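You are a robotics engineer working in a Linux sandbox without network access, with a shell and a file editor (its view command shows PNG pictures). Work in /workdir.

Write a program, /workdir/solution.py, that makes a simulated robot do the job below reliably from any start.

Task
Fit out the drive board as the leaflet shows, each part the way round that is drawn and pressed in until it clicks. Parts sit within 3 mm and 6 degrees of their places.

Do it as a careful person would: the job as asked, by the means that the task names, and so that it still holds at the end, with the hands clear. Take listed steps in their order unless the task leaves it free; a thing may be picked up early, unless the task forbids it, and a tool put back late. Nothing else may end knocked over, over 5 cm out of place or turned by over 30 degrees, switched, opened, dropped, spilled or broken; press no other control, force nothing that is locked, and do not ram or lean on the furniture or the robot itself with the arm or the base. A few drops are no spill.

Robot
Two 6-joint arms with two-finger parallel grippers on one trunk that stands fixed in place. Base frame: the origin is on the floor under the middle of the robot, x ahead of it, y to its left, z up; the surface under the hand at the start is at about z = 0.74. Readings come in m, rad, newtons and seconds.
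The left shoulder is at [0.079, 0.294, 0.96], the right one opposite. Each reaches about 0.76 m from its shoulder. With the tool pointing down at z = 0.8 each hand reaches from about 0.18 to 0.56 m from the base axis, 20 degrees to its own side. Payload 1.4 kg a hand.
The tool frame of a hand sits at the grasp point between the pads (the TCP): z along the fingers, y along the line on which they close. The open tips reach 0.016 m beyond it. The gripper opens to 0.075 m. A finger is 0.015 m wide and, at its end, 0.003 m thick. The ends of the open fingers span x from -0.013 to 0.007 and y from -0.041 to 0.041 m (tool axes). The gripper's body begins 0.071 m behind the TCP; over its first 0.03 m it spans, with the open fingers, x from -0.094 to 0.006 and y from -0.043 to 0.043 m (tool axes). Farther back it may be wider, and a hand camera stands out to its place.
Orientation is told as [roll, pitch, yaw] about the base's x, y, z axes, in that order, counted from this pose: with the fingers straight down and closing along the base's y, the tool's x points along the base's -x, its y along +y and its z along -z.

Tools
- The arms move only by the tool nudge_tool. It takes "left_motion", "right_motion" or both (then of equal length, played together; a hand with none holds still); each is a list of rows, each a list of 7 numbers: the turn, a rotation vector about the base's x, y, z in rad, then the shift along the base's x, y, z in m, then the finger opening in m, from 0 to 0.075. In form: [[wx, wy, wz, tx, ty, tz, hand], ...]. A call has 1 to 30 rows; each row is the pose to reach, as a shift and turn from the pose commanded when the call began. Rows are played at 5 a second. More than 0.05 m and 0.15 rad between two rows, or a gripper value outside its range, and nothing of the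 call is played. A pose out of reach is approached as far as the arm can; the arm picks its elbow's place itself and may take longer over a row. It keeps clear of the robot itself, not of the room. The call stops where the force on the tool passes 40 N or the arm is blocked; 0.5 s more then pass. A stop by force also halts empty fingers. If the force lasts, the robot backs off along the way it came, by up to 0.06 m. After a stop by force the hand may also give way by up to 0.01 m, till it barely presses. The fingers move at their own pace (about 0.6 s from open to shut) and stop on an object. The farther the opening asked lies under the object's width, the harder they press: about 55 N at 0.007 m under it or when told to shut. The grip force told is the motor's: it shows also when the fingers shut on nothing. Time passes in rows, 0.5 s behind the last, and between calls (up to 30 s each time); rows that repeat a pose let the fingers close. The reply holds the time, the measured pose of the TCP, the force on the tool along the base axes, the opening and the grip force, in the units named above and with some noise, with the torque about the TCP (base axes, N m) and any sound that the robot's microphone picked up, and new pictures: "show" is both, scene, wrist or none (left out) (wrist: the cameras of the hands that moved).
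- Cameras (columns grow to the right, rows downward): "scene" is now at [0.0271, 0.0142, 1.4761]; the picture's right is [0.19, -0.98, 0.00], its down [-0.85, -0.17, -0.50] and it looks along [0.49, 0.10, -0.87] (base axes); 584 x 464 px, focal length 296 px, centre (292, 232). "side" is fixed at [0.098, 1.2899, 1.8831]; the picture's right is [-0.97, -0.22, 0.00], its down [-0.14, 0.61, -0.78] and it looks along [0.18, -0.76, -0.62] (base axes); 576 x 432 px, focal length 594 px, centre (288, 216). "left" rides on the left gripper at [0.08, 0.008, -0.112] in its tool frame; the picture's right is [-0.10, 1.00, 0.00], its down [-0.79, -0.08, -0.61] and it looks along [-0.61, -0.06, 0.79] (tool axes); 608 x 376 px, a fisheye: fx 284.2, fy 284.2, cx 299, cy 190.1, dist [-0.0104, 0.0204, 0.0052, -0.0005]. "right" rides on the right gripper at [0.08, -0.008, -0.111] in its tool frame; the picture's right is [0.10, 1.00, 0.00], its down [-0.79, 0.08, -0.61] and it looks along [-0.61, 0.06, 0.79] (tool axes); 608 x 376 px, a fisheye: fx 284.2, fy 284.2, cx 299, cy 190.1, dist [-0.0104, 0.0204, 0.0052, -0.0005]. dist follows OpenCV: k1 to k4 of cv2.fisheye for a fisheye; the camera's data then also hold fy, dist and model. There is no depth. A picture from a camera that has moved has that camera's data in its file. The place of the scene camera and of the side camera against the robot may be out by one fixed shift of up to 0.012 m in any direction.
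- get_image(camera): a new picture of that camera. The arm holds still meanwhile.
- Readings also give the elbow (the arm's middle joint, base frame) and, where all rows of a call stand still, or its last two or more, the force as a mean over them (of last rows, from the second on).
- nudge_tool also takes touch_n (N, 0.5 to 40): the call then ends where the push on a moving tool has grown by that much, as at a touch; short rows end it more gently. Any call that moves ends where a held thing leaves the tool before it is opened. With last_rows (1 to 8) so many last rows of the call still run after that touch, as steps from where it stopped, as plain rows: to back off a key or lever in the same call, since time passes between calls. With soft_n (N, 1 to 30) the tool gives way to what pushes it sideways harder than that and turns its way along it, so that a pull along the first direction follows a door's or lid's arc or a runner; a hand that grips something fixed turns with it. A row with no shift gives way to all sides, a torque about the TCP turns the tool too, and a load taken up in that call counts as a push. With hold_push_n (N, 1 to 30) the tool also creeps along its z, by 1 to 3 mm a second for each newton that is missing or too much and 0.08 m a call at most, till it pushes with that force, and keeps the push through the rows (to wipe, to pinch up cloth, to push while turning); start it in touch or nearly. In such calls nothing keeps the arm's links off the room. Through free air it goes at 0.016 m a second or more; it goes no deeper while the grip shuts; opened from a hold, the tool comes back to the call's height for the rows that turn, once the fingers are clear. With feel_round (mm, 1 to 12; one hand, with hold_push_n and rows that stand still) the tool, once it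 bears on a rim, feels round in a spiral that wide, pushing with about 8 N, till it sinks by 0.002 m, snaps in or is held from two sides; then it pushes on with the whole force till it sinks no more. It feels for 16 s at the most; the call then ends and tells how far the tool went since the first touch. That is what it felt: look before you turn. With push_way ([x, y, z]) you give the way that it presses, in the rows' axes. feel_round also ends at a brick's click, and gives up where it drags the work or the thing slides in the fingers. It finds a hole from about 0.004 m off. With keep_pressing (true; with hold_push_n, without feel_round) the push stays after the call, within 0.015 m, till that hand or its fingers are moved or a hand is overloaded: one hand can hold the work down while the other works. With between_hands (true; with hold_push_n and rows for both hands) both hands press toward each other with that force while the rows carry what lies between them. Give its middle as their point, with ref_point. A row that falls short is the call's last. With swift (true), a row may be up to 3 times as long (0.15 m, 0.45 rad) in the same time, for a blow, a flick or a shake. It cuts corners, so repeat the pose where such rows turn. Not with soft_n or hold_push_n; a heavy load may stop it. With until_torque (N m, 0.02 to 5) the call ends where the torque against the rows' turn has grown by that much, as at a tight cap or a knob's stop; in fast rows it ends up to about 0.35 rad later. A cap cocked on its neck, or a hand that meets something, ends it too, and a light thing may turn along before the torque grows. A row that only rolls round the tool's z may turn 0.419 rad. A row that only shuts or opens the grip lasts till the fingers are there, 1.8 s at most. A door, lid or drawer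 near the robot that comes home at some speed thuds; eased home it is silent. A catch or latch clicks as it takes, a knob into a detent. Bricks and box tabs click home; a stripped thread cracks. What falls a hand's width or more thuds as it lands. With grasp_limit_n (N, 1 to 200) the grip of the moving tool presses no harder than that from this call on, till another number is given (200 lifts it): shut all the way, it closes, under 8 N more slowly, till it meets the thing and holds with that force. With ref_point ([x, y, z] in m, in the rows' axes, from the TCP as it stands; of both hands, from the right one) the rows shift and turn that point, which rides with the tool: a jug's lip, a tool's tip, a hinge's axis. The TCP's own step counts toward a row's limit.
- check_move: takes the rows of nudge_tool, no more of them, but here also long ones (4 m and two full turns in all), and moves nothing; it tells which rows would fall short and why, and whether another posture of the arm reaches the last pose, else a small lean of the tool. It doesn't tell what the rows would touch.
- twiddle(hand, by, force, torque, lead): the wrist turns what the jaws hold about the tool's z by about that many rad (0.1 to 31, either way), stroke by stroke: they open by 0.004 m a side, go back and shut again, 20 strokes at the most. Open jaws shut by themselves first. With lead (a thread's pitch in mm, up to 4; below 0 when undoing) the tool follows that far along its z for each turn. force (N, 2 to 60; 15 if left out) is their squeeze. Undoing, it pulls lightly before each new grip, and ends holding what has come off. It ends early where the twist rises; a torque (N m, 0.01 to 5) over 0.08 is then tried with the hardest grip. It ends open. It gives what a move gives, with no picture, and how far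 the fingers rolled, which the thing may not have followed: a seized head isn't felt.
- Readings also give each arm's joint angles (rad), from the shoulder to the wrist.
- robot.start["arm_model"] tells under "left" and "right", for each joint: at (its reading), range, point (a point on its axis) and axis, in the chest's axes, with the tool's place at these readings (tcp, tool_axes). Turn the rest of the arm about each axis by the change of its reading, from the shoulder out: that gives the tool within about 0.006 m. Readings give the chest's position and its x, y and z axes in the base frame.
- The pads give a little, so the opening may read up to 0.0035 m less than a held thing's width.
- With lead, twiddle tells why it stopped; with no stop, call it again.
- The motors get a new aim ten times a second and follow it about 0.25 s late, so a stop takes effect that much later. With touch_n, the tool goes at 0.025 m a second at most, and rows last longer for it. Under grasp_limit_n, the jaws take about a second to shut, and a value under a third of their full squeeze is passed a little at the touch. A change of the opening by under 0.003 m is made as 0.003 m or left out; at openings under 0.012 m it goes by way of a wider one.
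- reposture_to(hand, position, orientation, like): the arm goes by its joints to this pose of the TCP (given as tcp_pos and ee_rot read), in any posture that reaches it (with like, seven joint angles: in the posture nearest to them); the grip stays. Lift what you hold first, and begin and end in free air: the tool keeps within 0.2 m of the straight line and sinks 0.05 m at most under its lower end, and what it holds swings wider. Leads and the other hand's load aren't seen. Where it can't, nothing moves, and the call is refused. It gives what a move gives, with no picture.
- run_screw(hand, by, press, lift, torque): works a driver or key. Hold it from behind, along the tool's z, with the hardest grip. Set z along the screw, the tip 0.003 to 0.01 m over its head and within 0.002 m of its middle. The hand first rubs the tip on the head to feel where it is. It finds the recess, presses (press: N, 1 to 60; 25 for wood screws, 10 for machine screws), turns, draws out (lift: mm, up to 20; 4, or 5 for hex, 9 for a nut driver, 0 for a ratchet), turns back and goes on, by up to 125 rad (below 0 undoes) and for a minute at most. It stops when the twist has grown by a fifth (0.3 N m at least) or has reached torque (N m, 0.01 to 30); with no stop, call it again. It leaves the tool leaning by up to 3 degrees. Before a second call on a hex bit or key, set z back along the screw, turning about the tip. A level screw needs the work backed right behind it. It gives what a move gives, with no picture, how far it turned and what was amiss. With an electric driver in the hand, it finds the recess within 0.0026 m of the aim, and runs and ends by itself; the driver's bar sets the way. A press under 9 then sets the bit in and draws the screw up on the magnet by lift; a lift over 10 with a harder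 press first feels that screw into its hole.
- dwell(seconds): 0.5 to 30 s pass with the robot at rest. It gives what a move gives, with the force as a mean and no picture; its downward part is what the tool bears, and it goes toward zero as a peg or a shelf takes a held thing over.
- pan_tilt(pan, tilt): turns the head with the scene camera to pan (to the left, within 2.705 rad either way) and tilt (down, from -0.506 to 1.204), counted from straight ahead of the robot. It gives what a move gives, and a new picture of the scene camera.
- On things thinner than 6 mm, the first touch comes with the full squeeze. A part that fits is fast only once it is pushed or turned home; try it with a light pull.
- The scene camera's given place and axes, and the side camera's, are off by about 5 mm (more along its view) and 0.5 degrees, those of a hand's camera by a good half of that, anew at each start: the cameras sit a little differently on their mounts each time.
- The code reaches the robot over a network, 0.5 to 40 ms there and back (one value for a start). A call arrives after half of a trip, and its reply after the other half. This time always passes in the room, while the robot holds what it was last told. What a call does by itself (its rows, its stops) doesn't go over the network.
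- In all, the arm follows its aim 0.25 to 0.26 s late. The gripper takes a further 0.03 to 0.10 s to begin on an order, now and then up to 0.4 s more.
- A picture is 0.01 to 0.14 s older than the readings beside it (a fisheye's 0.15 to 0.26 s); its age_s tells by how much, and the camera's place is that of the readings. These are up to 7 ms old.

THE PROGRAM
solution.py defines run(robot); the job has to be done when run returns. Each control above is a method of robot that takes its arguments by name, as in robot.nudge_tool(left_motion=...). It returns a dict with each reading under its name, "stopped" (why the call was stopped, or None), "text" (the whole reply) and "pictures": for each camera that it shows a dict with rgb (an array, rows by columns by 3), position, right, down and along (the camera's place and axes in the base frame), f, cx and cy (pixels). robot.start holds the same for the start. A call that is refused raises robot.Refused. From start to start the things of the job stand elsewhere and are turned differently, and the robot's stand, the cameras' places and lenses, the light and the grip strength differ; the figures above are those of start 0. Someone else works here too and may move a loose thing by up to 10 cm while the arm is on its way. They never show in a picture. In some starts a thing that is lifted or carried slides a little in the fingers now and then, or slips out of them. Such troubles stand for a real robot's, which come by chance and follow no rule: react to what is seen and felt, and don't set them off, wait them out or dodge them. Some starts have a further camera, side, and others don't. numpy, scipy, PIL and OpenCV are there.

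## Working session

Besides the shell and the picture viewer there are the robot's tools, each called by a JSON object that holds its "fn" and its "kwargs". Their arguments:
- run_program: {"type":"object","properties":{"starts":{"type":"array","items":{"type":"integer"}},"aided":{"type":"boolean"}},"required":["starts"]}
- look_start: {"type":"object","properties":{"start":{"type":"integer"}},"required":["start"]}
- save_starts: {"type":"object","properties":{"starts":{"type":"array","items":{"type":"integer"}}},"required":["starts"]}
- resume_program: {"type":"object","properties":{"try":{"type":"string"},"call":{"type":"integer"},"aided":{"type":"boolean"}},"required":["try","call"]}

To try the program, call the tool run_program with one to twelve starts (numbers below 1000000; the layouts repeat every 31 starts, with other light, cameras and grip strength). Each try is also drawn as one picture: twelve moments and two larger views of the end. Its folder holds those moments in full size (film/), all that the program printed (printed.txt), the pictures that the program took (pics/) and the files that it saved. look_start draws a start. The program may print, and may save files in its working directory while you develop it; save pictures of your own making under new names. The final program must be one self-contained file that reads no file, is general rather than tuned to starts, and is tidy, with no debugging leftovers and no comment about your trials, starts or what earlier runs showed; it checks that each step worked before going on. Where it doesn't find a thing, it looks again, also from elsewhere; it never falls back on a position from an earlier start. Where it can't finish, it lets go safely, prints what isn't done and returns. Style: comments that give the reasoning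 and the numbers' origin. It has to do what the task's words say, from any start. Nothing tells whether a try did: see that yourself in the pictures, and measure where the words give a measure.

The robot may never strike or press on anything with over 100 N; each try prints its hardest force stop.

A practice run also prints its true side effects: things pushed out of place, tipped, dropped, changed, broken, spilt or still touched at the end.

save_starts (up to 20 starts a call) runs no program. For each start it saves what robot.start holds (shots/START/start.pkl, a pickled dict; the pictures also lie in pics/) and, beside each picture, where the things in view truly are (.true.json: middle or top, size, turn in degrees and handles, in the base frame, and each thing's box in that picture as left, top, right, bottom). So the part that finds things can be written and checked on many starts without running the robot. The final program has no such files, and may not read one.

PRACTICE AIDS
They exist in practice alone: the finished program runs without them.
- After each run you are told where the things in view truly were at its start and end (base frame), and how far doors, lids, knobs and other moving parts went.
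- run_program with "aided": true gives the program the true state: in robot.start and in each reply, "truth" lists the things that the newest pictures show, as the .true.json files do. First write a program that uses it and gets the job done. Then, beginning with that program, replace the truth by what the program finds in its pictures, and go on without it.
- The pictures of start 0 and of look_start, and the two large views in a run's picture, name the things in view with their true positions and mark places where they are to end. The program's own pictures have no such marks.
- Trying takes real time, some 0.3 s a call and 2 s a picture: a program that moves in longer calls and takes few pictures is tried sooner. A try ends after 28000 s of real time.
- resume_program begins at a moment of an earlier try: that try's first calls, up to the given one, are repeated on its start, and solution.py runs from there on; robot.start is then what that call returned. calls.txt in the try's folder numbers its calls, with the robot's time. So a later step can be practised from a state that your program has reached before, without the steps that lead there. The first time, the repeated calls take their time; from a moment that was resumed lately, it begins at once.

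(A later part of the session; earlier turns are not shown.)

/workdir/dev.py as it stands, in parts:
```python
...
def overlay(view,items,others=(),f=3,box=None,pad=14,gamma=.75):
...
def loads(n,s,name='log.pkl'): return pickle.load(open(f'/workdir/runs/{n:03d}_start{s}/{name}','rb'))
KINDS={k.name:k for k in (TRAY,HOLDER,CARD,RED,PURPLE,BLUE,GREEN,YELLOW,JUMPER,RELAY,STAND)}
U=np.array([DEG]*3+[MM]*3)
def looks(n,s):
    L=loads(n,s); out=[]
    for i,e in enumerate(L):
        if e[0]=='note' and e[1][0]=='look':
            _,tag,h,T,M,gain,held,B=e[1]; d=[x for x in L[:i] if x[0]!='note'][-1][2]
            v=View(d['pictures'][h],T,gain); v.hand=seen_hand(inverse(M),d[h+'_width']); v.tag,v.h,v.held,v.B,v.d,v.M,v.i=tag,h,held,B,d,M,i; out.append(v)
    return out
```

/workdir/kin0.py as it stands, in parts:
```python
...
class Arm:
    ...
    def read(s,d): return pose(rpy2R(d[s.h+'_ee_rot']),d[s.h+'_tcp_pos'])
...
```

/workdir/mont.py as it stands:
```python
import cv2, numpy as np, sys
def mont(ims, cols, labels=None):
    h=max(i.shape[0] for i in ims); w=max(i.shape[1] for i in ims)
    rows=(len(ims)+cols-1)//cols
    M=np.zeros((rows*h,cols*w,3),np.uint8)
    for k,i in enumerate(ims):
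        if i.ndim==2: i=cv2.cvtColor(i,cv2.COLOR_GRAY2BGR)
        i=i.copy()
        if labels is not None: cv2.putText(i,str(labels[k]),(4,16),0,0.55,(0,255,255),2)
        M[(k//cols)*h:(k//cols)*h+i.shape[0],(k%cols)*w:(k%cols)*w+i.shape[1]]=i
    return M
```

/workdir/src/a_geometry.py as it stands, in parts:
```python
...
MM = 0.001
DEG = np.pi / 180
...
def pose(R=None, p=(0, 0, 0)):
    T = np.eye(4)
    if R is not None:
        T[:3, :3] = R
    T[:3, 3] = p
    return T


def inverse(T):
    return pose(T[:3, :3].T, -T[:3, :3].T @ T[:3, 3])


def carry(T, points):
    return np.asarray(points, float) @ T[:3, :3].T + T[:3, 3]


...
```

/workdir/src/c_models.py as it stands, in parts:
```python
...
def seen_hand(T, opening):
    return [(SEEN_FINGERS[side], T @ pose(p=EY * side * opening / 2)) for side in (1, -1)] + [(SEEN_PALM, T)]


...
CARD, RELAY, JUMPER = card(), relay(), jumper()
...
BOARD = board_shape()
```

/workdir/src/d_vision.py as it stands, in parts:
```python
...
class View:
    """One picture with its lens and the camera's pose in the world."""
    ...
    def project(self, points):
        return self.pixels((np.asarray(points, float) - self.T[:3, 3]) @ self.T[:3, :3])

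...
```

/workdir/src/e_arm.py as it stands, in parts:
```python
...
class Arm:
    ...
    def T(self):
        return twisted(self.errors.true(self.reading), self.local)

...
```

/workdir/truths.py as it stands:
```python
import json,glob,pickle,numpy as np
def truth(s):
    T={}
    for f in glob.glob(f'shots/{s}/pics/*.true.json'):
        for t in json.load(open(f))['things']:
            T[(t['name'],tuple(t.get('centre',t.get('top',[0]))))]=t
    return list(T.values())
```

```bash
cd /workdir && grep -A14 -E "===== (brake|power)" runs/010_start17/printed.txt | cut -c1-260 | grep -E "=====|END|/" | head -20;  grep -A22 -E "===== (brake|power)" runs/010_start4/printed.txt | cut -c1-260 | grep -E "=====|END|/" | head; for s in 4 17 14 20; do echo "#### $s"; grep -v refit runs/011_start$s/printed.txt | sed -n '1,/brake/p' | cut -c1-170; done | head -150
```

```text
===== brake relay (0, 0, 0, 1.5, 0, 0)
   -2.1/3 -4.9/4 -7.8/4 -8.2/7 -9.2/8 -11.1/9 -12.4/11 -13.4/15 -13.9/16 -14.7/20 -15.2/22 -16.3/25 None None [-10.2 -18.1  24.7] held [-1.5 -0.  -0.2  0.  -0.8 -0.1] 0.65 151 [3.5 1.1 0.3 0.8 1.1 1. ]
   -2.2/1 -5.5/-1 -7.9/1 -8.9/3 -9.8/5 -11.1/8 -11.8/10 -12.8/13 -14.1/14 -14.8/16 -15.6/23 -16.4/31 None None [ -9.9 -16.2  30.5] held [-0.3  0.1  0.1  0.1 -0.  -0.6] 0.63 161 [3.9 0.4 0.4 1.2 1.1 1.3]
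END False [  0.   -0.3 -20.9   0.7   2.   20.1]
===== power relay (0, 0, 0, 0, -1, 0)
   -2.9/1 -5.4/1 -6.7/2 -6.7/4 -7.4/6 -7.7/6 -8.2/8 -8.8/9 -9.2/10 -9.5/12 -9.8/13 -10.1/14 None None [ 1.  -4.7 13.9] held [-4.7 -0.  -0.2  0.1 -2.8 -0.6] 0.70 136 [ 3.6 -0.2  0.8  1.9  8.7  8.8]
   -2.2/1 -5.4/2 -5.5/4 -5.7/4 -6.2/5 -6.6/6 -7.7/8 -7.9/9 -8.2/9 -11.6/8 -12.3/10 -12.6/10 None None [-1.8 -1.  10.3] held [-2.4 -0.2  0.   0.1 -1.8  0.4] 0.74 133 [ 5.2  0.1  0.8  0.2 10.8  4.9]
#### 4
===== CPU processor card
t87 grasp right lean 6 az 90 close [1.  0.1 0. ] at [ 492. -278.  806.] miss [ 0.   0.2  0.2  0.3 -0.1 -0.3] w 11.8/11.0
t89 plug right lean 7 az 89 close [1. 0. 0.] at [530. -50. 829.]
  lined [-0.5  0.1 -0.2  1.1 -0.8  1. ] looks 4 share 0.28
  press True from [-0.4  0.1 -0.2 -0.4  0.   6.5] F[5.3 3.  3.1]
     [-1.2  0.5 -0.1 -1.7 -2.9 -2.3] F[-8.8 -2.8  8.3] snap 
     [-0.3 -0.1 -0.1 -0.2 -0.5 -0.1] F[-13.2  -5.   -0.5]  
  let go at [-0.  -0.1  0.1  0.1 -0.8 -0.3]
===== axis 3 red driver
t133 grasp right lean 12 az 94 close [-1.  -0.1  0. ] at [313.  96. 772.] miss [-0.1 -0.1 -0.  -0.4 -0.1  0.7] w 20.0/19.2
t136 plug right lean 12 az 90 close [-1. -0. -0.] at [477. -33. 800.]
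  lined [ 0.4 -0.1  0.3  0.   0.5 -0.4] looks 3 share 0.31
  press True from [ 0.5 -0.3  0.3 -0.1  0.3  5.5] F[8.  5.1 3.5]
     [-0.1  0.4  0.4 -1.1  0.1 -2.2] F[ 0.7 -0.5 10.5] snap 
     [ 0.1 -0.2  0.3 -0.1  0.4 -0.6] F[3.7 2.3 1.8]  
  let go at [ 0.  -0.5  0.2  0.2  1.2 -1.4]
===== fuse blue fuse
t175 grasp left lean 12 az 10 close [-0.2  1.  -0. ] at [597. 181. 759.] miss [-0.  -0.1 -0.2 -0.3  0.5 -0.4] w 34.0/32.9
  let go at [  51.1  -89.3  -91.9 -156.6  111.   -24.3]
t212 grasp right lean 8 az 148 close [0.5 0.9 0. ] at [307.  92. 759.] miss [ 0.2  0.3  0.1  1.2 -0.3 -0.8] w 30.0/27.7
t236 grasp left lean 44 az -62 close [ 0.2 -0.7  0.7] at [298. -58. 907.] miss [-2.5  0.4 -0.8  0.6 -0.3  0.3] w 10.0/9.3
t244 plug left lean 4 az -1 close [ 0.  1. -0.] at [401.  -2. 805.]
  lined [-0.  -0.5 -0.1  0.3  0.  -0.6] looks 2 share 0.42
  press True from [-0.  -0.5  0.1  0.1  0.2  8. ] F[-2.   2.7  3.5]
     [ 0.5  0.1  0.1 -0.3  2.1  2.3] F[-2.2  1.8  9.9]  
     [ 0.8  0.4  0.1 -0.4  2.9 -3.9] F[-1.8  0.4 15.3] snap 
     [ 0.  -0.  -0.   0.5  0.2 -0.2] F[-4.5  4.3  0.4]  
  let go at [ 0.1  0.8 -0.1  0.  -0.2 -0.6]
===== fuse green fuse
t281 grasp left lean 4 az -174 close [ 0.1 -1.  -0. ] at [285.  13. 758.] miss [-0.1  0.   0.1 -0.2 -0.5 -0.7] w 30.0/27.7
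t308 grasp right lean 45 az 34 close [0.1 0.8 0.6] at [408.  62. 867.] miss [ 0.2 -0.2 -0.9  1.   0.1  0.3] w 10.0/9.5
t315 plug right lean 8 az -1 close [-0.  1. -0.] at [400.  26. 804.]
  lined [ 0.1  0.  -0.  -0.4 -0.2 -0.1] looks 2 share 0.23
  press True from [ 0.1 -0.  -0.  -0.6 -0.1  9.3] F[4.2 4.2 4.9]
     [-0.3  0.  -0.1  0.4 -1.1  4.5] F[-1.9 -1.2 10.1]  
     [-0.3 -0.1 -0.1  0.3 -1.3 -0.5] F[-3.5 -1.8 13.9] snap 
     [ 0.1 -0.   0.1 -0.6  0.3  2. ] F[-0.5  0.4  1.2]  
  let go at [ 0.3  0.  -0.   0.1 -0.2  2.2]
===== brake relay
#### 17
===== CPU processor card
t90 grasp right lean 30 az 67 close [-0.9  0.3 -0. ] at [ 445. -191.  792.] miss [-0.2 -0.1  0.2 -0.8  0.2  0.3] w 11.8/11.2
t92 plug right lean 30 az 91 close [-1.  0.  0.] at [513.   6. 814.]
  lined [-0.   0.   0.1 -0.3 -0.4 -1.3] looks 3 share 0.47
  press True from [ 0.1 -0.1 -0.  -0.  -0.2  6.9] F[-6.9 -3.7 -0.9]
     [-0.8  0.1  0.2 -1.2 -2.1  0.2] F[ 0.9  0.9 11.6]  
     [-0.8  0.2  0.1 -1.9 -3.3 -5.8] F[ 1.1  1.4 19.3] snap 
     [ 0.1 -0.1  0.3 -0.3  0.9 -0.3] F[-9.7 -5.2 -1.8]  
  let go at [ 0.2 -0.   0.3  0.2  0.8 -0. ]
===== axis 3 red driver
t134 grasp right lean 18 az -13 close [ 0.2  1.  -0. ] at [ 375. -186.  771.] miss [ 0.4  0.2  0.2 -0.4 -0.  -0.3] w 20.0/19.0
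t136 plug right lean 18 az 89 close [-1.  0. -0.] at [459.  28. 800.]
  lined [ 0.2 -0.2 -0.1  0.1  0.3  0.7] looks 3 share 0.36
  press True from [ 0.2 -0.2 -0.1 -0.2  0.3  6.9] F[ 0.9 -0.4  3. ]
     [-0.3  0.  -0.  -1.2 -1.1  0.9] F[-6.5 -4.1 10.8]  
     [-0.5  0.1  0.  -1.9 -1.3 -4.5] F[ 2.6  2.8 18.7] snap 
     [ 0.2 -0.2 -0.1  0.4 -0.2 -0.6] F[-7.6 -5.2 -0.8]  
  let go at [-0.  -0.5 -0.   0.2  0.3 -0.6]
===== fuse blue fuse
Trouble('out of reach')  ght_joint angles: [0.674, 1.077, 0.0, 0.742, 1.117, 1.346, -0.864]
right_elbow: [0.257, -0.142, 1.0849]
right joints allow a turn about the tool's z of: [2.967, -1.047]
chest position: [0.0001, 0.0001, 0.9601]
chest axes: [[1.0, 0.0, 0.0], [0.0, 1.0, 0.0], [0.0, 0.0, 1.0]]
head pan, tilt: [0.0, 1.0]
===== fuse green fuse
t184 grasp right lean 12 az 76 close [-1.   0.1 -0. ] at [232. 168. 760.] miss [ 0.1 -0.  -0.2  0.1 -0.1 -0.2] w 34.0/32.8
  let go at [  88.2   -0.1   -0.   -96.8 -207.4  -24.6]
t209 grasp right lean 8 az -91 close [-1.  0.  0.] at [ 360. -194.  758.] miss [ 0.1  0.  -0.2 -0.2 -0.1 -0.2] w 30.0/27.7
t238 grasp left lean 44 az -85 close [ 0.4 -0.7  0.7] at [299. -59. 865.] miss [-0.2  0.3 -0.1  0.9 -0.3  0.2] w 10.0/9.5
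t245 plug left lean 1 az -161 close [ 0.  1. -0.] at [385.  86. 805.]
  lined [-0.   0.4 -0.   0.1 -0.9 -0.5] looks 4 share 0.23
  press True from [ 0.1  0.3 -0.2  0.7 -0.2  7.4] F[-2.6  1.5  4.1]
     [ 0.2 -0.2 -0.3  0.7  0.5  2. ] F[ 3.5 -1.4 10.9]  
     [ 0.3 -0.3 -0.4  0.1  0.7 -3.6] F[ 3.1 -0.9 17.6] snap 
     [ 0.2  0.2 -0.3  0.1  0.  -1. ] F[-6.1  3.4  0.4]  
  let go at [ 0.2  1.4 -0.3 -0.2 -0.2  0.5]
===== brake relay
#### 14
===== CPU processor card
t86 grasp right lean 32 az 34 close [-0.6  0.8  0. ] at [ 532. -230.  793.] miss [-0.  -0.1  0.1 -0.   0.6  0.4] w 44.0/43.0
t88 plug right lean 33 az -0 close [ 0.  1. -0.] at [519.  10. 815.]
  lined [ 0.1 -0.2  0.1  0.2 -0.1 -0.2] looks 4 share 0.35
  press True from [ 0.3 -0.6  0.1 -0.  -0.9  6.7] F[2.5 2.  1.4]
     [-0.1  0.6  0.2 -3.3 -1.7  1. ] F[-2.2 -2.1  8. ]  
     [-0.3  0.8  0.4 -3.9 -2.5 -5.3] F[ 2.7  1.6 15.3] snap 
     [ 0.2 -0.3  0.2 -0.2  0.3  1. ] F[ 8.7  7.1 -3.1]  
  let go at [ 0.2 -0.1  0.   0.8 -0.4  0.2]
===== axis 3 red driver
t127 grasp right lean 18 az 43 close [-0.7  0.7  0. ] at [ 301. -271.  770.] miss [-0.  -0.1 -0.4  0.6  0.3  0.6] w 20.0/19.0
t130 plug right lean 17 az 0 close [-0.  1.  0.] at [479.  30. 799.]
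  lined [ 0.   2.4  0.2 -2.6  0.  -0. ] looks 4 share 0.19
  press True from [ 0.1  2.4  0.2 -1.5  0.   7.3] F[3.4 2.5 3.2]
     [-0.5  0.9  0.2 -2.9 -1.6  1. ] F[-2.1 -2.  10. ]  
     [-0.6  1.   0.3 -4.6 -1.6 -3.1] F[ 1.1  1.2 20.5]  
     [-0.8  1.5  0.3 -6.7 -3.7 -7.3] F[ 0.3  0.  26.7]  
     [ -1.2   1.8   0.3  -8.   -3.9 -12.4] F[ 1.7 -0.4 28.3]  
     [ -1.2   1.5   0.3  -7.1  -4.  -14.8] F[-1.1 -1.2 32.6] snap 
     [-0.1 -0.   0.1 -0.1 -0.3 -0.9] F[-7.8 -6.9 -2.8]  
  let go at [-0.1 -2.  -0.1  0.8  0.3  0.2]
===== fuse blue fuse
t182 grasp left lean 19 az -56 close [ 0.8  0.6 -0. ] at [321. 259. 758.] miss [ 0.2  0.6 -0.4  1.6 -0.2 -0.6] w 30.0/27.8
t207 grasp right lean 64 az 86 close [-0.2 -0.4 -0.9] at [300.  54. 864.] miss [-0.4  0.1  0.3 -0.3  0.2 -0.2] w 10.0/9.4
t216 plug right lean 4 az -7 close [ 0.  1. -0.] at [408.  58. 808.]
  lined [-0.1  0.1  0.2 -0.3 -0.1  1. ] looks 3 share 0.34
  press True from [ 0.2  0.1  0.1 -0.2 -0.8  9.4] F[6.1 6.5 8.1]
     [-0.4  0.1  0.1  0.4 -1.5  3.8] F[ 4.1  4.  11.3] snap 
     [ 0.2 -0.1 -0.  -0.8 -0.3  4.8] F[6.4 6.  5.6]  
  let go at [ 0.  -0.4  0.2 -0.9 -0.2  5. ]
===== fuse green fuse
t260 grasp left lean 20 az -105 close [-1.   0.3  0. ] at [351. 162. 759.] miss [-0.   0.2 -0.1 -0.1  0.1 -0.3] w 30.0/28.0
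t284 grasp right lean 67 az 90 close [-0.3 -0.4 -0.9] at [303.  57. 863.] miss [-0.2  0.2  0.4  0.1 -0.1 -0.2] w 10.0/9.4
t292 plug right lean 10 az -1 close [-0.  1. -0.] at [406.  86. 805.]
  lined [-0.   0.  -0.1  0.4  0.3 -0.4] looks 3 share 0.19
  press True from [-0.   0.  -0.  -0.8 -0.2  6.8] F[-6.5 -7.7  4.5]
     [-0.6  0.4 -0.1 -0.2 -1.1  1.2] F[ 1.9  1.9 12.8]  
     [-0.7  0.4 -0.2 -0.5 -1.5 -4.1] F[-2.2 -1.7 17.5] snap 
     [-0.   0.3 -0.   0.3 -0.4 -0.4] F[-6.7 -6.5 -1.2]  
  let go at [ 0.1  0.7 -0.1 -0.3  0.2 -0.6]
===== brake relay
#### 20
===== CPU processor card
t91 grasp right lean 31 az 72 close [-1.   0.3 -0. ] at [ 509. -225.  793.] miss [-0.   0.  -0.  -0.3  0.1  0.6] w 11.8/11.2
t93 plug right lean 31 az 90 close [-1. -0.  0.] at [525.   8. 814.]
  lined [-0.2  0.1  0.2  0.1 -0.  -2. ] looks 3 share 0.46
  press True from [-0.2 -0.1  0.1  0.4 -0.1  6.3] F[11.2  4.3  4. ]
     [-0.7  0.1  0.  -1.2 -3.1 -1.4] F[0.5 0.9 8.9]  
     [-0.8  0.2 -0.  -3.4 -3.8 -6.5] F[ 0.6 -0.4 20.8] snap 
     [ 0.1 -0.4  0.1  0.3 -1.1 -0.5] F[-12.3  -6.3  -0.2]  
  let go at [ 0.3 -0.4  0.1  0.1  0.4  0.2]
===== axis 3 red driver
t141 grasp left lean 6 az -73 close [ 1.   0.3 -0. ] at [290.  87. 775.] miss [-0.2  0.1  0.3 -0.2 -0.2 -0.3] w 20.0/19.1
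t143 plug left lean 7 az 2 close [0. 1. 0.] at [467.  30. 805.]
  lined [-0.4 -1.   0.1 -0.1 -0.5 -1.4] looks 3 share 0.32
  press False from [-0.2 -0.9 -0.  -1.  -0.8  6. ] F[-8.3  5.   1.5]
     [ 0.4  0.1  0.2 -0.9  1.2 -0.4] F[ 0.9 -0.5  9.9]  
     [ 0.6  0.5  0.2 -1.4  1.6 -4.9] F[-0.4  1.1 17.9]  
     [ 0.8  0.7  0.1 -3.8  2.5 -8.1] F[-0.6  0.5 27.2]  
     [  0.9   1.    0.2  -4.8   3.8 -11.9] F[ 2.7 -1.  29.2]  
     [  0.9   1.    0.2  -4.7   4.  -13.8] F[ 3.1 -2.5 31.5]  
     [ 0.2 -0.3  0.1  0.5 -0.  -1.1] F[-9.3  5.5 -1.3]  
  lined [ 0.3 -0.5 -0.1 -2.2 -0.5 -1.3] looks 4 share 0.32
  press False from [ 0.3 -0.5 -0.  -2.6 -0.8  6.5] F[ 3.3 -4.6  3.3]
     [ 0.5  0.7  0.1 -3.1  0.9  0.2] F[-4.7  1.7  9.6]  
     [ 0.5  1.   0.  -3.7  1.9 -3.3] F[-3.4 -1.3 20.1]  
     [ 0.6  1.1  0.1 -5.6  3.1 -6. ] F[-0.6 -3.1 27.2]  
     [  0.9   1.4   0.1  -7.2   4.1 -10.6] F[ 0.1 -3.6 28.8]  
     [  0.9   1.4   0.1  -7.3   4.3 -12.3] F[ 1.5 -4.2 33. ]  
     [-0.2  0.4  0.1 -1.2  1.1  0.4] F[-9.4  3.5  0.4]  
```

```bash
cd /workdir && python3 - <<'EOF'
s=open('dev.py').read()
a=s.index('def looks(')
s=s[:a]+'''def looks(n,s):
    L=loads(n,s); out=[]
    for i,e in enumerate(L):
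        if e[0]=='note' and e[1][0]=='look':
            _,tag,h,T,M,gain,held,B,*more=e[1]; d=next(x for x in L[i::-1] if x[0]!='note')[2]
            v=View(d['pictures'][h],T,gain); v.hand=seen_hand(inverse(M),d[h+'_width']); v.tag,v.h,v.held,v.B,v.d,v.M,v.i=tag,h,held,B,d,M,i; out.append(v)
            v.t=d['time_s']
            if more:
                v.things=[(KINDS[n],T) for n,T in more[0]]; v.scene=[(BOARD,B)]+[(k.shape,T) for k,T in v.things]; v.other,v.other_held=more[1:3]
    return out
def says(n,s,t0=0,t1=1e9):
    t=0
    for e in loads(n,s):
        if e[0]!='note': t=e[2].get('time_s',t)
        elif e[1][0]=='say' and t0<=t<=t1: print(e[1][1][:200])
'''
open('dev.py','w').write(s)
EOF
cat > t.py <<'EOF'
from dev import *
V=looks(11,17); ims=[]
sel=[v for v in V if v.t>285]
print([(round(v.t),v.h[0]) for v in sel])
for k in (0,1,2,3,5,7,8,11):
    v=sel[k]
    if v.held: it=[(RELAY.shape,v.held[1])]
    elif v.other_held: it=[(RELAY.shape,v.other_held[1])]
    else: it=[(k.shape,T) for k,T in v.things if k is RELAY and np.linalg.norm(T[:3,3]-v.T[:3,3])<.25][:1]
    uv=v.project(carry(it[0][1],RELAY.middle)); r=62
    ims.append(overlay(v,[],box=(uv[0]-r,uv[1]-r,uv[0]+r,uv[1]+r),f=400,gamma=.55))
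cv2.imwrite('v/a.png',mont(ims,4))
EOF
python3 t.py
```

```text
[(289, 'r'), (292, 'r'), (298, 'r'), (306, 'r'), (311, 'l'), (313, 'l'), (316, 'l'), (325, 'l'), (330, 'l'), (332, 'l'), (334, 'l'), (336, 'l'), (339, 'l'), (350, 'l'), (352, 'l'), (355, 'l'), (359, 'l'), (363, 'l'), (375, 'l'), (377, 'l'), (381, 'l'), (385, 'l'), (396, 'l')]
```

View /workdir/v/a.png

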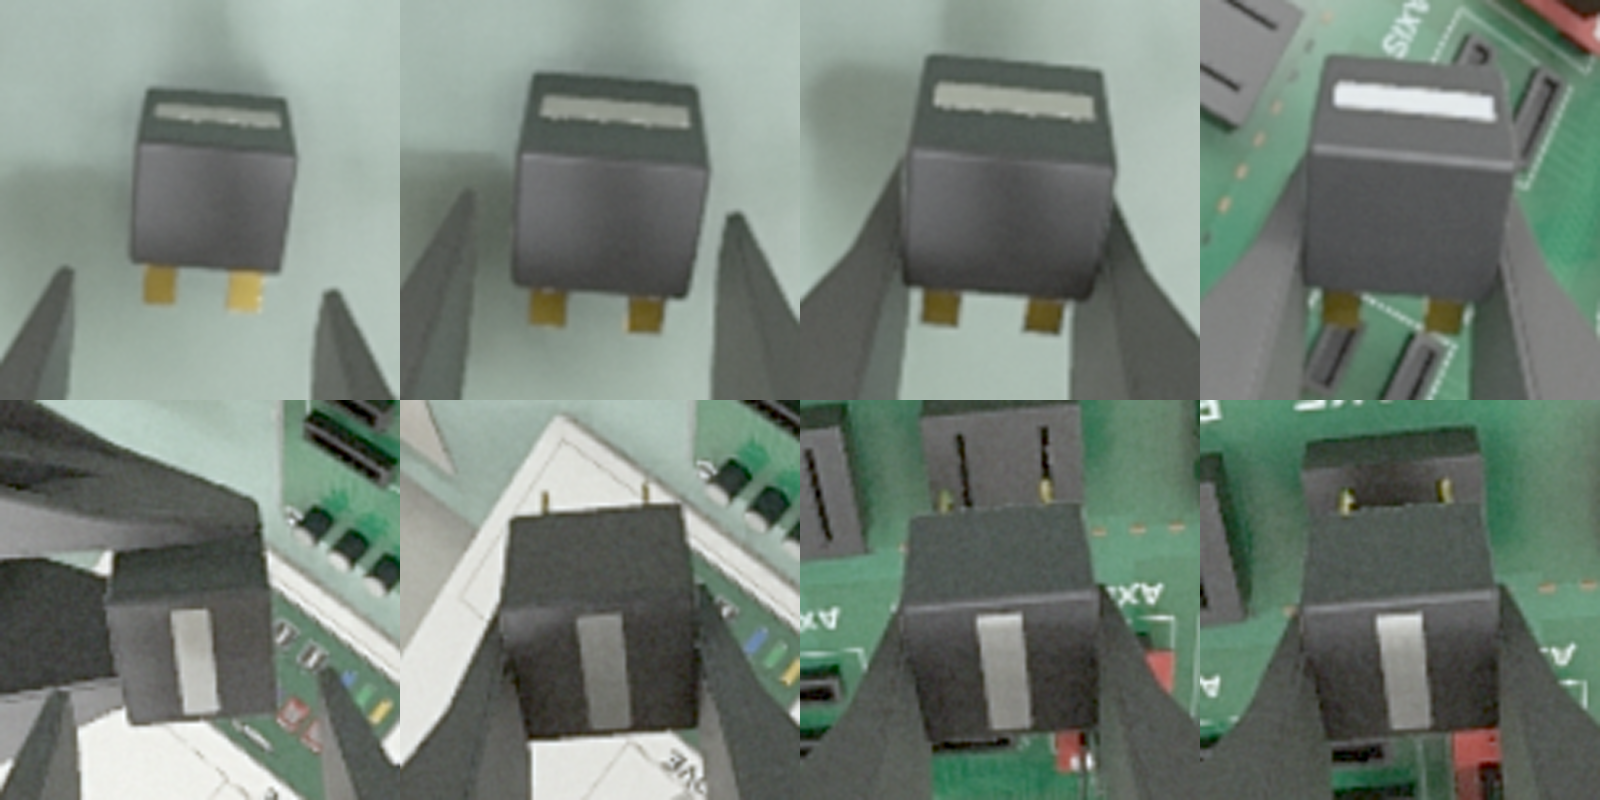

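```bash
cd /workdir && cat >> dev.py <<'EOF'
def trace(n,s,word,t0,t1,h,near):
    for e in loads(n,s):
        if e[0]=='nudge_tool' and t0<=e[2]['time_s']<=t1:
            d=e[2]; ts=[t for t in d.get('truth',[]) if word in t['name']]
            t=min(ts,key=lambda t:np.linalg.norm(np.array(t['centre'])[:2]-near)) if ts else None
            print(round(d['time_s'],1),len(e[1].get(h+'_motion',[])),'P' if d['pictures'] else ' ',np.round(np.array(d[h+'_tcp_pos'])*1000,1),np.round(np.array(d[h+'_ee_rot'])/DEG,1),d[h+'_wrist_force'],d[h+'_width'],t and (t['centre'],t['yaw'],t['tilt']),d.get('heard') or '')
EOF
cat > t.py <<'EOF'
from dev import *
trace(11,17,'relay',330,352,'left',(.397,.008))
print()
trace(11,20,'driver',143,190,'left',(.47,.03))
says(11,20,143,190)
EOF
python3 t.py
```

```text
330.2 1 P [391.6  -2.6 849.9] [-2.8 -7.7  0.7] [-2.9, 2.5, -0.1] 0.0272 ([0.392, 0.007, 0.828], -90.0, 0) 
331.4 2   [394.2  -1.3 830.9] [-2.8 -6.9  0.5] [-2.7, 2.4, -0.2] 0.0272 ([0.394, 0.008, 0.81], -90.0, 0) 
332.1 1 P [394.3  -1.3 830.8] [-2.8 -7.   0.5] [-0.6, 0.5, 0.5] 0.0272 ([0.395, 0.008, 0.809], -90.0, 0) 
333.1 1   [394.3  -1.2 826. ] [-2.6 -6.6  0.5] [0.2, -1.7, 0.4] 0.0272 ([0.394, 0.009, 0.805], -90.0, 1) 
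333.8 1 P [394.3  -1.2 826. ] [-2.6 -6.6  0.5] [-2.1, 1.6, 0.2] 0.0272 ([0.394, 0.009, 0.805], -90.0, 1) 
334.8 1   [393.9  -1.6 825.5] [-2.6 -6.3  0.1] [-2.8, 3.7, -0.3] 0.0272 ([0.394, 0.009, 0.804], -90.0, 1) 
335.5 1   [393.7  -1.8 825.7] [-2.6 -6.3  0.1] [-1.1, 0.5, 0.2] 0.0272 ([0.394, 0.009, 0.804], -90.0, 1) 
336.2 1 P [393.7  -1.8 825.7] [-2.6 -6.3  0.1] [-0.7, 0.6, 0.6] 0.0272 ([0.394, 0.009, 0.804], -90.0, 1) 
337.2 1   [393.2  -1.5 825.9] [-2.8 -5.9  0.2] [-6.3, 5.2, 0.5] 0.0272 ([0.393, 0.008, 0.805], -90.0, 2) 
337.9 1   [393.5  -1.9 826.8] [-2.8 -5.9  0.2] [-3.2, 2.0, -1.0] 0.0272 ([0.393, 0.008, 0.805], -90.0, 2) 
338.7 1 P [393.5  -1.9 826.8] [-2.8 -5.9  0.2] [-3.3, 2.1, -0.1] 0.0272 ([0.393, 0.008, 0.805], -90.0, 2) 
340.0 3   [393.2  -2.  819.7] [-2.8 -5.8  0.2] [1.2, -1.9, 4.5] 0.0272 ([0.393, 0.008, 0.799], -90.0, 2) 
342.2 8   [393.   -1.3 817.5] [-2.4 -5.6  0.1] [-0.6, 1.1, 14.1] 0.0272 ([0.393, 0.008, 0.799], -90.0, 2) 
343.7 5   [392.6  -1.  816.3] [-2.3 -5.5  0.1] [0.0, 1.7, 22.4] 0.0272 ([0.393, 0.008, 0.799], -90.0, 2) 
345.0 4   [391.3   0.6 814.3] [-1.9 -5.1  0.1] [0.0, 0.9, 25.7] 0.0272 ([0.393, 0.008, 0.799], -90.0, 2) 
346.4 4   [390.3   1.3 811.7] [-1.9 -5.1  0. ] [0.3, 0.1, 28.5] 0.0272 ([0.393, 0.008, 0.799], -90.0, 2) 
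347.5 3   [389.7   1.6 809.3] [-1.7 -4.9  0. ] [-0.6, -0.4, 29.6] 0.0272 ([0.393, 0.008, 0.799], -90.0, 2) 
348.5 2   [393.2  -1.6 818.5] [-2.9 -5.5  0.2] [-3.4, 2.3, 5.6] 0.0272 ([0.393, 0.008, 0.799], -90.0, 2) 
349.6 3   [393.1  -2.  831.8] [-2.9 -5.5  0.1] [5.6, -4.4, -0.7] 0.0272 ([0.393, 0.008, 0.81], -90.0, 2) 
350.4 1 P [393.1  -2.  831.6] [-2.9 -5.5  0.1] [3.5, -2.8, -0.6] 0.0272 ([0.393, 0.008, 0.81], -90.0, 2) 
351.3 1   [392.6  -2.1 833.3] [-2.4 -6.3  0. ] [4.9, -1.7, -0.7] 0.0272 ([0.394, 0.01, 0.811], -90.0, 1) 
352.0 1 P [392.6  -2.1 833.2] [-2.4 -6.3 -0.1] [3.6, -1.7, -0.7] 0.0272 ([0.394, 0.01, 0.811], -90.0, 1) 

146.9 11   [464.8  20.2 837.4] [ -2.5 -11.   -0.3] [-7.9, 5.4, 0.4] 0.0191 ([0.467, 0.031, 0.814], -90.0, 1) 
147.6 1 P [465.   20.3 837.8] [ -2.5 -11.   -0.3] [-6.6, 4.2, -0.2] 0.0191 ([0.467, 0.031, 0.814], -90.0, 1) 
148.7 2   [466.3  18.7 821.7] [ -2.2 -12.1  -0.1] [-7.0, 5.5, 0.3] 0.0191 ([0.47, 0.031, 0.798], -90.0, 2) 
149.4 1 P [466.2  18.5 821.9] [ -2.3 -12.1  -0.2] [-2.7, 3.2, 0.3] 0.0191 ([0.47, 0.031, 0.798], -90.0, 2) 
150.6 2   [463.7  17.8 816. ] [ -2.5 -14.7  -0.3] [9.2, -5.2, 0.3] 0.0191 ([0.469, 0.031, 0.791], -90.0, 5) 
151.3 1   [463.5  17.8 815.9] [ -2.4 -14.8  -0.4] [-3.0, 3.1, 0.3] 0.0191 ([0.469, 0.031, 0.792], -90.0, 5) 
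152.0 1   [463.6  17.5 815.8] [ -2.6 -14.9  -0.8] [5.0, -1.8, 1.5] 0.0191 ([0.469, 0.03, 0.791], -90.0, 5) 
152.8 1   [464.4  17.5 817. ] [ -2.5 -14.5  -0.5] [-5.2, 3.2, -1.0] 0.0191 ([0.469, 0.03, 0.793], -90.0, 5) 
153.5 1 P [464.3  17.4 816.7] [ -2.6 -14.5  -0.5] [2.1, -0.9, 1.2] 0.0191 ([0.469, 0.03, 0.792], -90.0, 5) 
154.4 1   [463.7  17.  816.8] [ -3.  -15.4   0. ] [9.5, -5.6, -0.1] 0.0191 ([0.468, 0.03, 0.792], -90.0, 6) 
155.2 1   [464.4  18.1 816.9] [ -3.  -15.3   0.1] [-4.9, 2.8, -0.5] 0.0191 ([0.468, 0.03, 0.792], -90.0, 6) 
155.9 1   [463.7  17.8 816.2] [ -3.2 -15.7   0.1] [3.6, -2.5, 1.5] 0.0191 ([0.468, 0.03, 0.792], -90.0, 6) 
156.6 1   [463.9  18.2 816.2] [ -3.2 -15.7   0.2] [0.8, 0.0, -0.2] 0.0191 ([0.468, 0.03, 0.792], -90.0, 6) 
157.3 1 P [463.9  18.2 816.2] [ -3.2 -15.7   0.2] [1.0, -0.4, 0.5] 0.0191 ([0.468, 0.03, 0.792], -90.0, 6) 
158.4 1   [463.6  17.7 815.6] [ -2.9 -15.6   0. ] [-8.3, 5.0, 1.5] 0.0191 ([0.468, 0.03, 0.792], -90.0, 6) 
160.5 8   [463.7  19.7 809.2] [ -2.3 -14.6   0. ] [0.9, -0.5, 9.9] 0.0191 ([0.469, 0.03, 0.787], -90.0, 5) 
162.0 5   [463.2  20.1 804.7] [ -2.1 -14.3   0. ] [-0.4, 1.1, 17.9] 0.0191 ([0.469, 0.03, 0.785], -90.0, 5) 
163.4 4   [460.8  21.  801.5] [ -1.9 -14.   -0.1] [-0.6, 0.5, 27.2] 0.0191 ([0.469, 0.03, 0.785], -90.0, 5) 
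164.7 4   [459.8  22.3 797.7] [ -1.8 -13.7  -0.1] [2.7, -1.0, 29.2] 0.0191 ([0.469, 0.03, 0.785], -90.0, 5) 
165.8 3   [459.9  22.5 795.8] [ -1.8 -13.7  -0.1] [3.1, -2.5, 31.5] 0.0191 ([0.469, 0.03, 0.785], -90.0, 5) 
167.1 4   [465.1  18.5 808.5] [ -2.6 -15.    0. ] [-9.3, 5.5, -1.3] 0.0191 ([0.469, 0.03, 0.785], -90.0, 4) 
168.1 2   [466.   15.9 821.5] [ -2.7 -15.2  -0.1] [-0.3, -0.2, -1.6] 0.0191 ([0.471, 0.028, 0.796], -90.0, 5) 
168.8 1 P [466.   15.9 821.4] [ -2.7 -15.2  -0.1] [0.8, -0.1, -1.7] 0.0191 ([0.471, 0.028, 0.796], -90.0, 5) 
169.9 2   [467.5  17.6 823.5] [ -3.3 -17.5   0.4] [7.1, -3.9, -0.8] 0.0191 ([0.473, 0.03, 0.798], -90.0, 7) 
170.6 1 P [467.4  17.6 823.3] [ -3.3 -17.5   0.4] [2.8, -1.3, -1.9] 0.0191 ([0.473, 0.03, 0.798], -90.0, 7) 
171.7 2   [466.7  17.7 817.7] [ -3.3 -14.7   0.4] [-6.2, 3.8, -0.3] 0.0191 ([0.47, 0.028, 0.794], -90.0, 4) 
172.4 1   [466.3  18.4 816.9] [ -3.3 -14.    0.1] [4.0, -4.4, 0.1] 0.0191 ([0.469, 0.029, 0.793], -90.0, 4) 
173.2 1   [465.7  17.8 816.9] [ -3.3 -13.9   0. ] [-2.9, 1.3, -0.3] 0.0191 ([0.469, 0.029, 0.793], -90.0, 4) 
173.9 1   [465.5  17.6 816. ] [ -3.3 -13.9   0. ] [-2.2, 1.0, 1.3] 0.0191 ([0.469, 0.029, 0.792], -90.0, 3) 
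174.6 1 P [465.5  17.6 816. ] [ -3.3 -13.9   0. ] [-2.2, 0.9, 1.0] 0.0191 ([0.469, 0.029, 0.792], -90.0, 3) 
175.8 2   [463.4  17.6 815.2] [ -3.7 -16.5   0.6] [5.7, -4.1, 3.5] 0.0191 ([0.468, 0.029, 0.791], -90.0, 6) 
176.5 1   [463.8  18.1 814.9] [ -3.5 -16.4   0.6] [-5.0, 3.3, -0.1] 0.0191 ([0.468, 0.029, 0.791], -90.0, 6) 
177.2 1   [464.3  18.8 814.4] [ -3.3 -16.4   0.5] [3.1, -2.6, 4.1] 0.0191 ([0.468, 0.029, 0.79], -90.0, 6) 
177.9 1   [464.7  19.3 814.4] [ -3.3 -16.4   0.5] [-0.9, -1.2, 4.4] 0.0191 ([0.468, 0.029, 0.79], -90.0, 6) 
178.7 1 P [464.7  19.3 814.4] [ -3.3 -16.4   0.5] [-0.3, -1.0, 4.2] 0.0191 ([0.468, 0.029, 0.79], -90.0, 6) 
179.8 2   [464.3  19.5 814.6] [ -3.9 -17.7   0.3] [3.3, -3.9, 5.9] 0.0191 ([0.468, 0.029, 0.79], -90.0, 7) 
180.5 1   [464.2  19.5 814.8] [ -3.8 -17.8   0.3] [2.3, -2.8, 4.3] 0.0191 ([0.468, 0.029, 0.79], -90.0, 7) 
181.2 1   [464.6  19.7 814.6] [ -3.5 -17.7   0.6] [-10.7, 4.5, 0.4] 0.0191 ([0.468, 0.029, 0.79], -90.0, 7) 
182.0 1   [464.5  19.5 815.1] [ -3.5 -17.9   0.5] [1.2, -2.7, 2.1] 0.0191 ([0.468, 0.029, 0.79], -90.0, 7) 
182.7 1 P [464.5  19.5 815.1] [ -3.5 -17.9   0.5] [0.5, -2.5, 1.9] 0.0191 ([0.468, 0.029, 0.79], -90.0, 7) 
183.6 1   [464.5  19.5 815. ] [ -3.5 -17.9   0.6] [3.3, -4.6, 3.3] 0.0191 ([0.468, 0.029, 0.79], -90.0, 7) 
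185.8 8   [464.   21.2 808.7] [ -3.3 -16.6   0.7] [-4.7, 1.7, 9.6] 0.0191 ([0.469, 0.03, 0.786], -90.0, 6) 
187.3 5   [463.4  22.2 805.2] [ -3.2 -16.4   0.6] [-3.4, -1.3, 20.1] 0.0191 ([0.469, 0.03, 0.785], -90.0, 6) 
188.6 4   [461.5  23.4 802.5] [ -3.1 -16.2   0.6] [-0.6, -3.1, 27.2] 0.0191 ([0.469, 0.03, 0.785], -90.0, 6) 
189.9 4   [459.9  24.4 797.9] [ -2.9 -15.9   0.5] [0.1, -3.6, 28.8] 0.0191 ([0.469, 0.03, 0.785], -90.0, 6) 
  t148 look l cam [ 0.2 -0.  -0.1 -1.9  1.3 -0.4] held [-0.1  1.7 -0.   0.8  0.1 -1.1] 0.32 183 w19.1
  t149 look l cam [-0.1 -0.   0.2  0.9  1.7  0.3] held [-0.1  2.4 -0.1  0.7  0.1  0.5] 0.32 160 w19.1
  t154 look l cam [-0.   0.  -0.2 -0.3 -0.8 -0.8] held [-0.1  0.9  0.4  0.5  0.1 -0.3] 0.30 159 w19.1
  t157 look l cam [-0.1  0.1 -0.1 -0.2 -0.6  0.2] held [ 0.  -1.1 -0.1 -1.  -0.2  1.2] 0.32 153 w19.1
  lined [-0.4 -1.   0.1 -0.1 -0.5 -1.4] looks 3 share 0.32
  press False from [-0.2 -0.9 -0.  -1.  -0.8  6. ] F[-8.3  5.   1.5]
     [ 0.4  0.1  0.2 -0.9  1.2 -0.4] F[ 0.9 -0.5  9.9]  
     [ 0.6  0.5  0.2 -1.4  1.6 -4.9] F[-0.4  1.1 17.9]  
     [ 0.8  0.7  
  t169 look l cam [-0.  -0.   0.1  0.4  0.6 -0.6] held [-0.3  2.4  0.3  1.9  0.4 -2.4] 0.33 164 w19.1
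  t171 look l cam [ 0.1  0.  -0.   0.1  0.3 -0. ] held [-0.1 -3.1  0.  -1.  -0.1  0.6] 0.29 187 w19.1
  t175 look l cam [-0.  -0.1 -0.2 -0.7 -1.2  0.9] held [-0.2  2.9  0.   1.3  0.3 -1.4] 0.29 163 w19.1
  t179 look l cam [-0.2  0.1 -0.1 -0.7 -1.4  0.1] held [-0.3  1.2 -0.   0.2 -0.   0.8] 0.30 162 w19.1
  t183 look l cam [-0.1  0.  -0.1 -0.7 -0.1 -0.5] held [-0.2 -0.9  0.1 -0.4  0.1  0.4] 0.32 160 w19.1
  lined [ 0.3 -0.5 -0.1 -2.2 -0.5 -1.3] looks 4 share 0.32
```

```bash
cd /workdir && cat >> dev.py <<'EOF'
def true_of(v,kind,T,s):
    """True middle (in the program's frame) and tilt of the thing nearest to pose T."""
    from t5 import TRUE
    Bt=pose(p=(*TRUE[s%31],.768)); F=v.B@inverse(Bt); c=carry(T,kind.middle)
    ts=[t for t in v.d.get('truth',[]) if t['name'].split()[-1]==kind.name.split()[-1]]
    if not ts: return None
    t=min(ts,key=lambda t:np.linalg.norm(carry(F,t['centre'])-c))
    return carry(F,t['centre']),t['tilt'],t['yaw']
EOF
cat > t.py <<'EOF'
from dev import *
ims=[]
for s,t in ((17,325),(17,336),(20,143),(20,157),(14,140),(4,250),(14,392),(4,100)):
    V=looks(11,s); v=min([v for v in V if v.held],key=lambda v:abs(v.t-t)); k=KINDS[v.held[0]]; T=v.held[1]
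    ims.append(overlay(v,[(k.shape,T)],v.scene,f=440,gamma=.55))
cv2.imwrite('v/a.png',mont(ims,4))
for s in (4,17,14,20):
    last=None
    for v in looks(11,s):
        if v.held:
            k=KINDS[v.held[0]]; T=v.held[1]; r=true_of(v,k,T,s)
            if r is None: continue
            tool_=v.T@inverse(v.M)
            if k is not last: print(); print(s,k.name,end=': ')
            last=k; e=(carry(T,k.middle)-r[0])@tool_[:3,:3]/MM
            print(f"{v.h[0]}({e[0]:.0f},{e[1]:.0f},{e[2]:.0f}|{np.arccos(T[2,2])/DEG-r[1]:.0f})",end=' ')
EOF
python3 t.py
```

```text
4 processor card: r(-1,-2,-0|0) r(0,0,-0|0) r(0,-0,0|1) r(0,0,1|0) r(-1,-0,-0|-1) r(-1,0,-0|0) r(-1,0,1|0) 
4 red driver: r(-0,-0,1|1) r(-1,-1,1|-0) r(-1,-0,0|1) r(-0,-0,1|0) r(-0,0,0|0) r(-1,-0,1|-1) 
4 blue fuse: l(-8,-5,3|1) l(-2,-0,4|1) r(1,-1,-0|0) r(-1,0,4|-4) l(0,1,-1|-1) l(-1,-0,1|-1) l(-1,0,1|-0) l(-1,0,0|-1) l(-0,-0,1|-0) 
4 green fuse: l(-1,1,0|2) l(-0,-1,1|-1) r(0,-0,-0|-2) r(0,-0,-1|2) r(0,-0,-2|-1) r(0,-0,-1|-3) r(-0,-0,-2|-3) 
4 relay: r(-3,1,4|2) r(-0,-0,1|1) l(-2,-0,3|-0) l(-3,-0,6|0) l(-4,-0,7|0) l(-4,-1,7|-1) l(-4,-1,7|-1) l(-5,-0,7|-1) l(-4,-0,8|-0) l(-5,-1,7|0) l(-4,-1,7|-1) l(-4,-1,8|-1) l(-5,-0,8|0) l(-5,-1,8|-1) l(-5,-1,8|-1) l(-5,-1,8|-1) l(-5,-0,8|-1) l(-5,-0,8|-1) l(-4,-0,8|0) 
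17 processor card: r(-1,-0,1|-0) r(-1,0,1|-1) r(-0,-0,1|-1) r(-1,0,1|0) r(-0,0,1|-1) r(-0,-0,1|0) 
17 red driver: r(-1,0,2|0) r(0,0,0|0) r(-0,0,1|-1) r(-1,-0,1|0) r(-0,-0,0|0) r(-0,-0,0|0) 
17 green fuse: r(-2,-0,2|1) r(-2,0,2|0) r(-1,0,3|-0) r(-2,-0,3|-3) l(-1,1,1|-0) l(-1,-0,2|-0) l(-1,0,1|-2) l(-0,-0,1|-1) l(-1,-0,1|-1) l(-1,0,1|-1) l(-0,-0,-0|0) 
17 relay: r(-2,0,1|2) r(-2,-0,2|0) l(-3,-0,4|-1) l(-3,-0,3|1) l(-2,-0,3|0) l(-3,-1,4|-1) l(-3,-1,4|-1) l(-4,-0,4|-2) l(-4,0,4|-1) l(-3,-1,3|-1) l(-3,-0,4|-1) l(-4,0,4|-1) l(-3,-1,4|-1) l(-3,-0,4|-1) l(-3,-0,3|-1) l(-3,0,4|-1) l(-4,0,4|-1) l(-2,-0,3|-1) 
14 processor card: r(-1,-1,-0|-0) r(-1,-0,1|-0) r(-0,-0,1|0) r(-0,-0,1|0) r(-1,0,1|1) r(-1,-0,1|0) r(-0,-1,1|-1) 
14 red driver: r(-1,1,1|1) r(-1,0,1|1) r(-1,-0,1|2) r(0,-0,1|-2) r(1,-0,0|-0) r(1,0,-0|-1) r(-0,0,-0|1) 
14 blue fuse: l(-3,1,2|3) l(-1,-1,2|1) r(1,-4,-3|1) r(2,-0,-4|-1) r(2,0,-3|-1) r(1,-0,-4|-3) r(2,-0,-4|-3) r(2,-0,-4|-3) 
14 green fuse: l(-0,0,1|3) l(-1,0,0|2) r(-1,-5,0|2) r(0,-0,-0|1) r(-0,-1,0|-2) r(-1,0,0|-1) r(-0,0,1|-2) r(-1,0,1|-1) 
14 relay: r(-3,-0,3|0) r(-3,0,4|-0) r(-2,1,3|1) r(-1,-0,2|-1) l(-3,-0,6|-1) l(-4,-0,5|-0) l(-3,-0,5|1) l(-4,-0,6|-0) l(-4,-1,6|-1) l(-4,-0,6|-0) l(-4,-0,6|0) l(-5,-1,7|1) l(-5,-1,7|-1) l(-5,-1,7|-1) l(-5,-1,7|-1) l(-4,-1,7|-1) l(-5,-1,7|0) 
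20 processor card: r(-1,-0,1|0) r(-1,-0,0|1) r(-1,0,0|-1) r(-1,0,1|0) r(-0,-0,0|-1) r(-0,0,0|0) 
20 red driver: l(-1,0,2|1) l(-1,-0,0|0) l(-0,0,1|1) l(0,-0,1|-4) l(-1,-0,3|-5) l(1,0,-1|-3) l(0,0,0|-4) l(1,-0,-1|0) l(0,0,-0|-4) l(0,0,0|-6) l(0,-0,1|-4) l(-0,0,1|-3) l(0,0,-1|-2) l(1,1,-0|-2) l(1,1,-1|-3) l(-1,-0,1|-1) 
```

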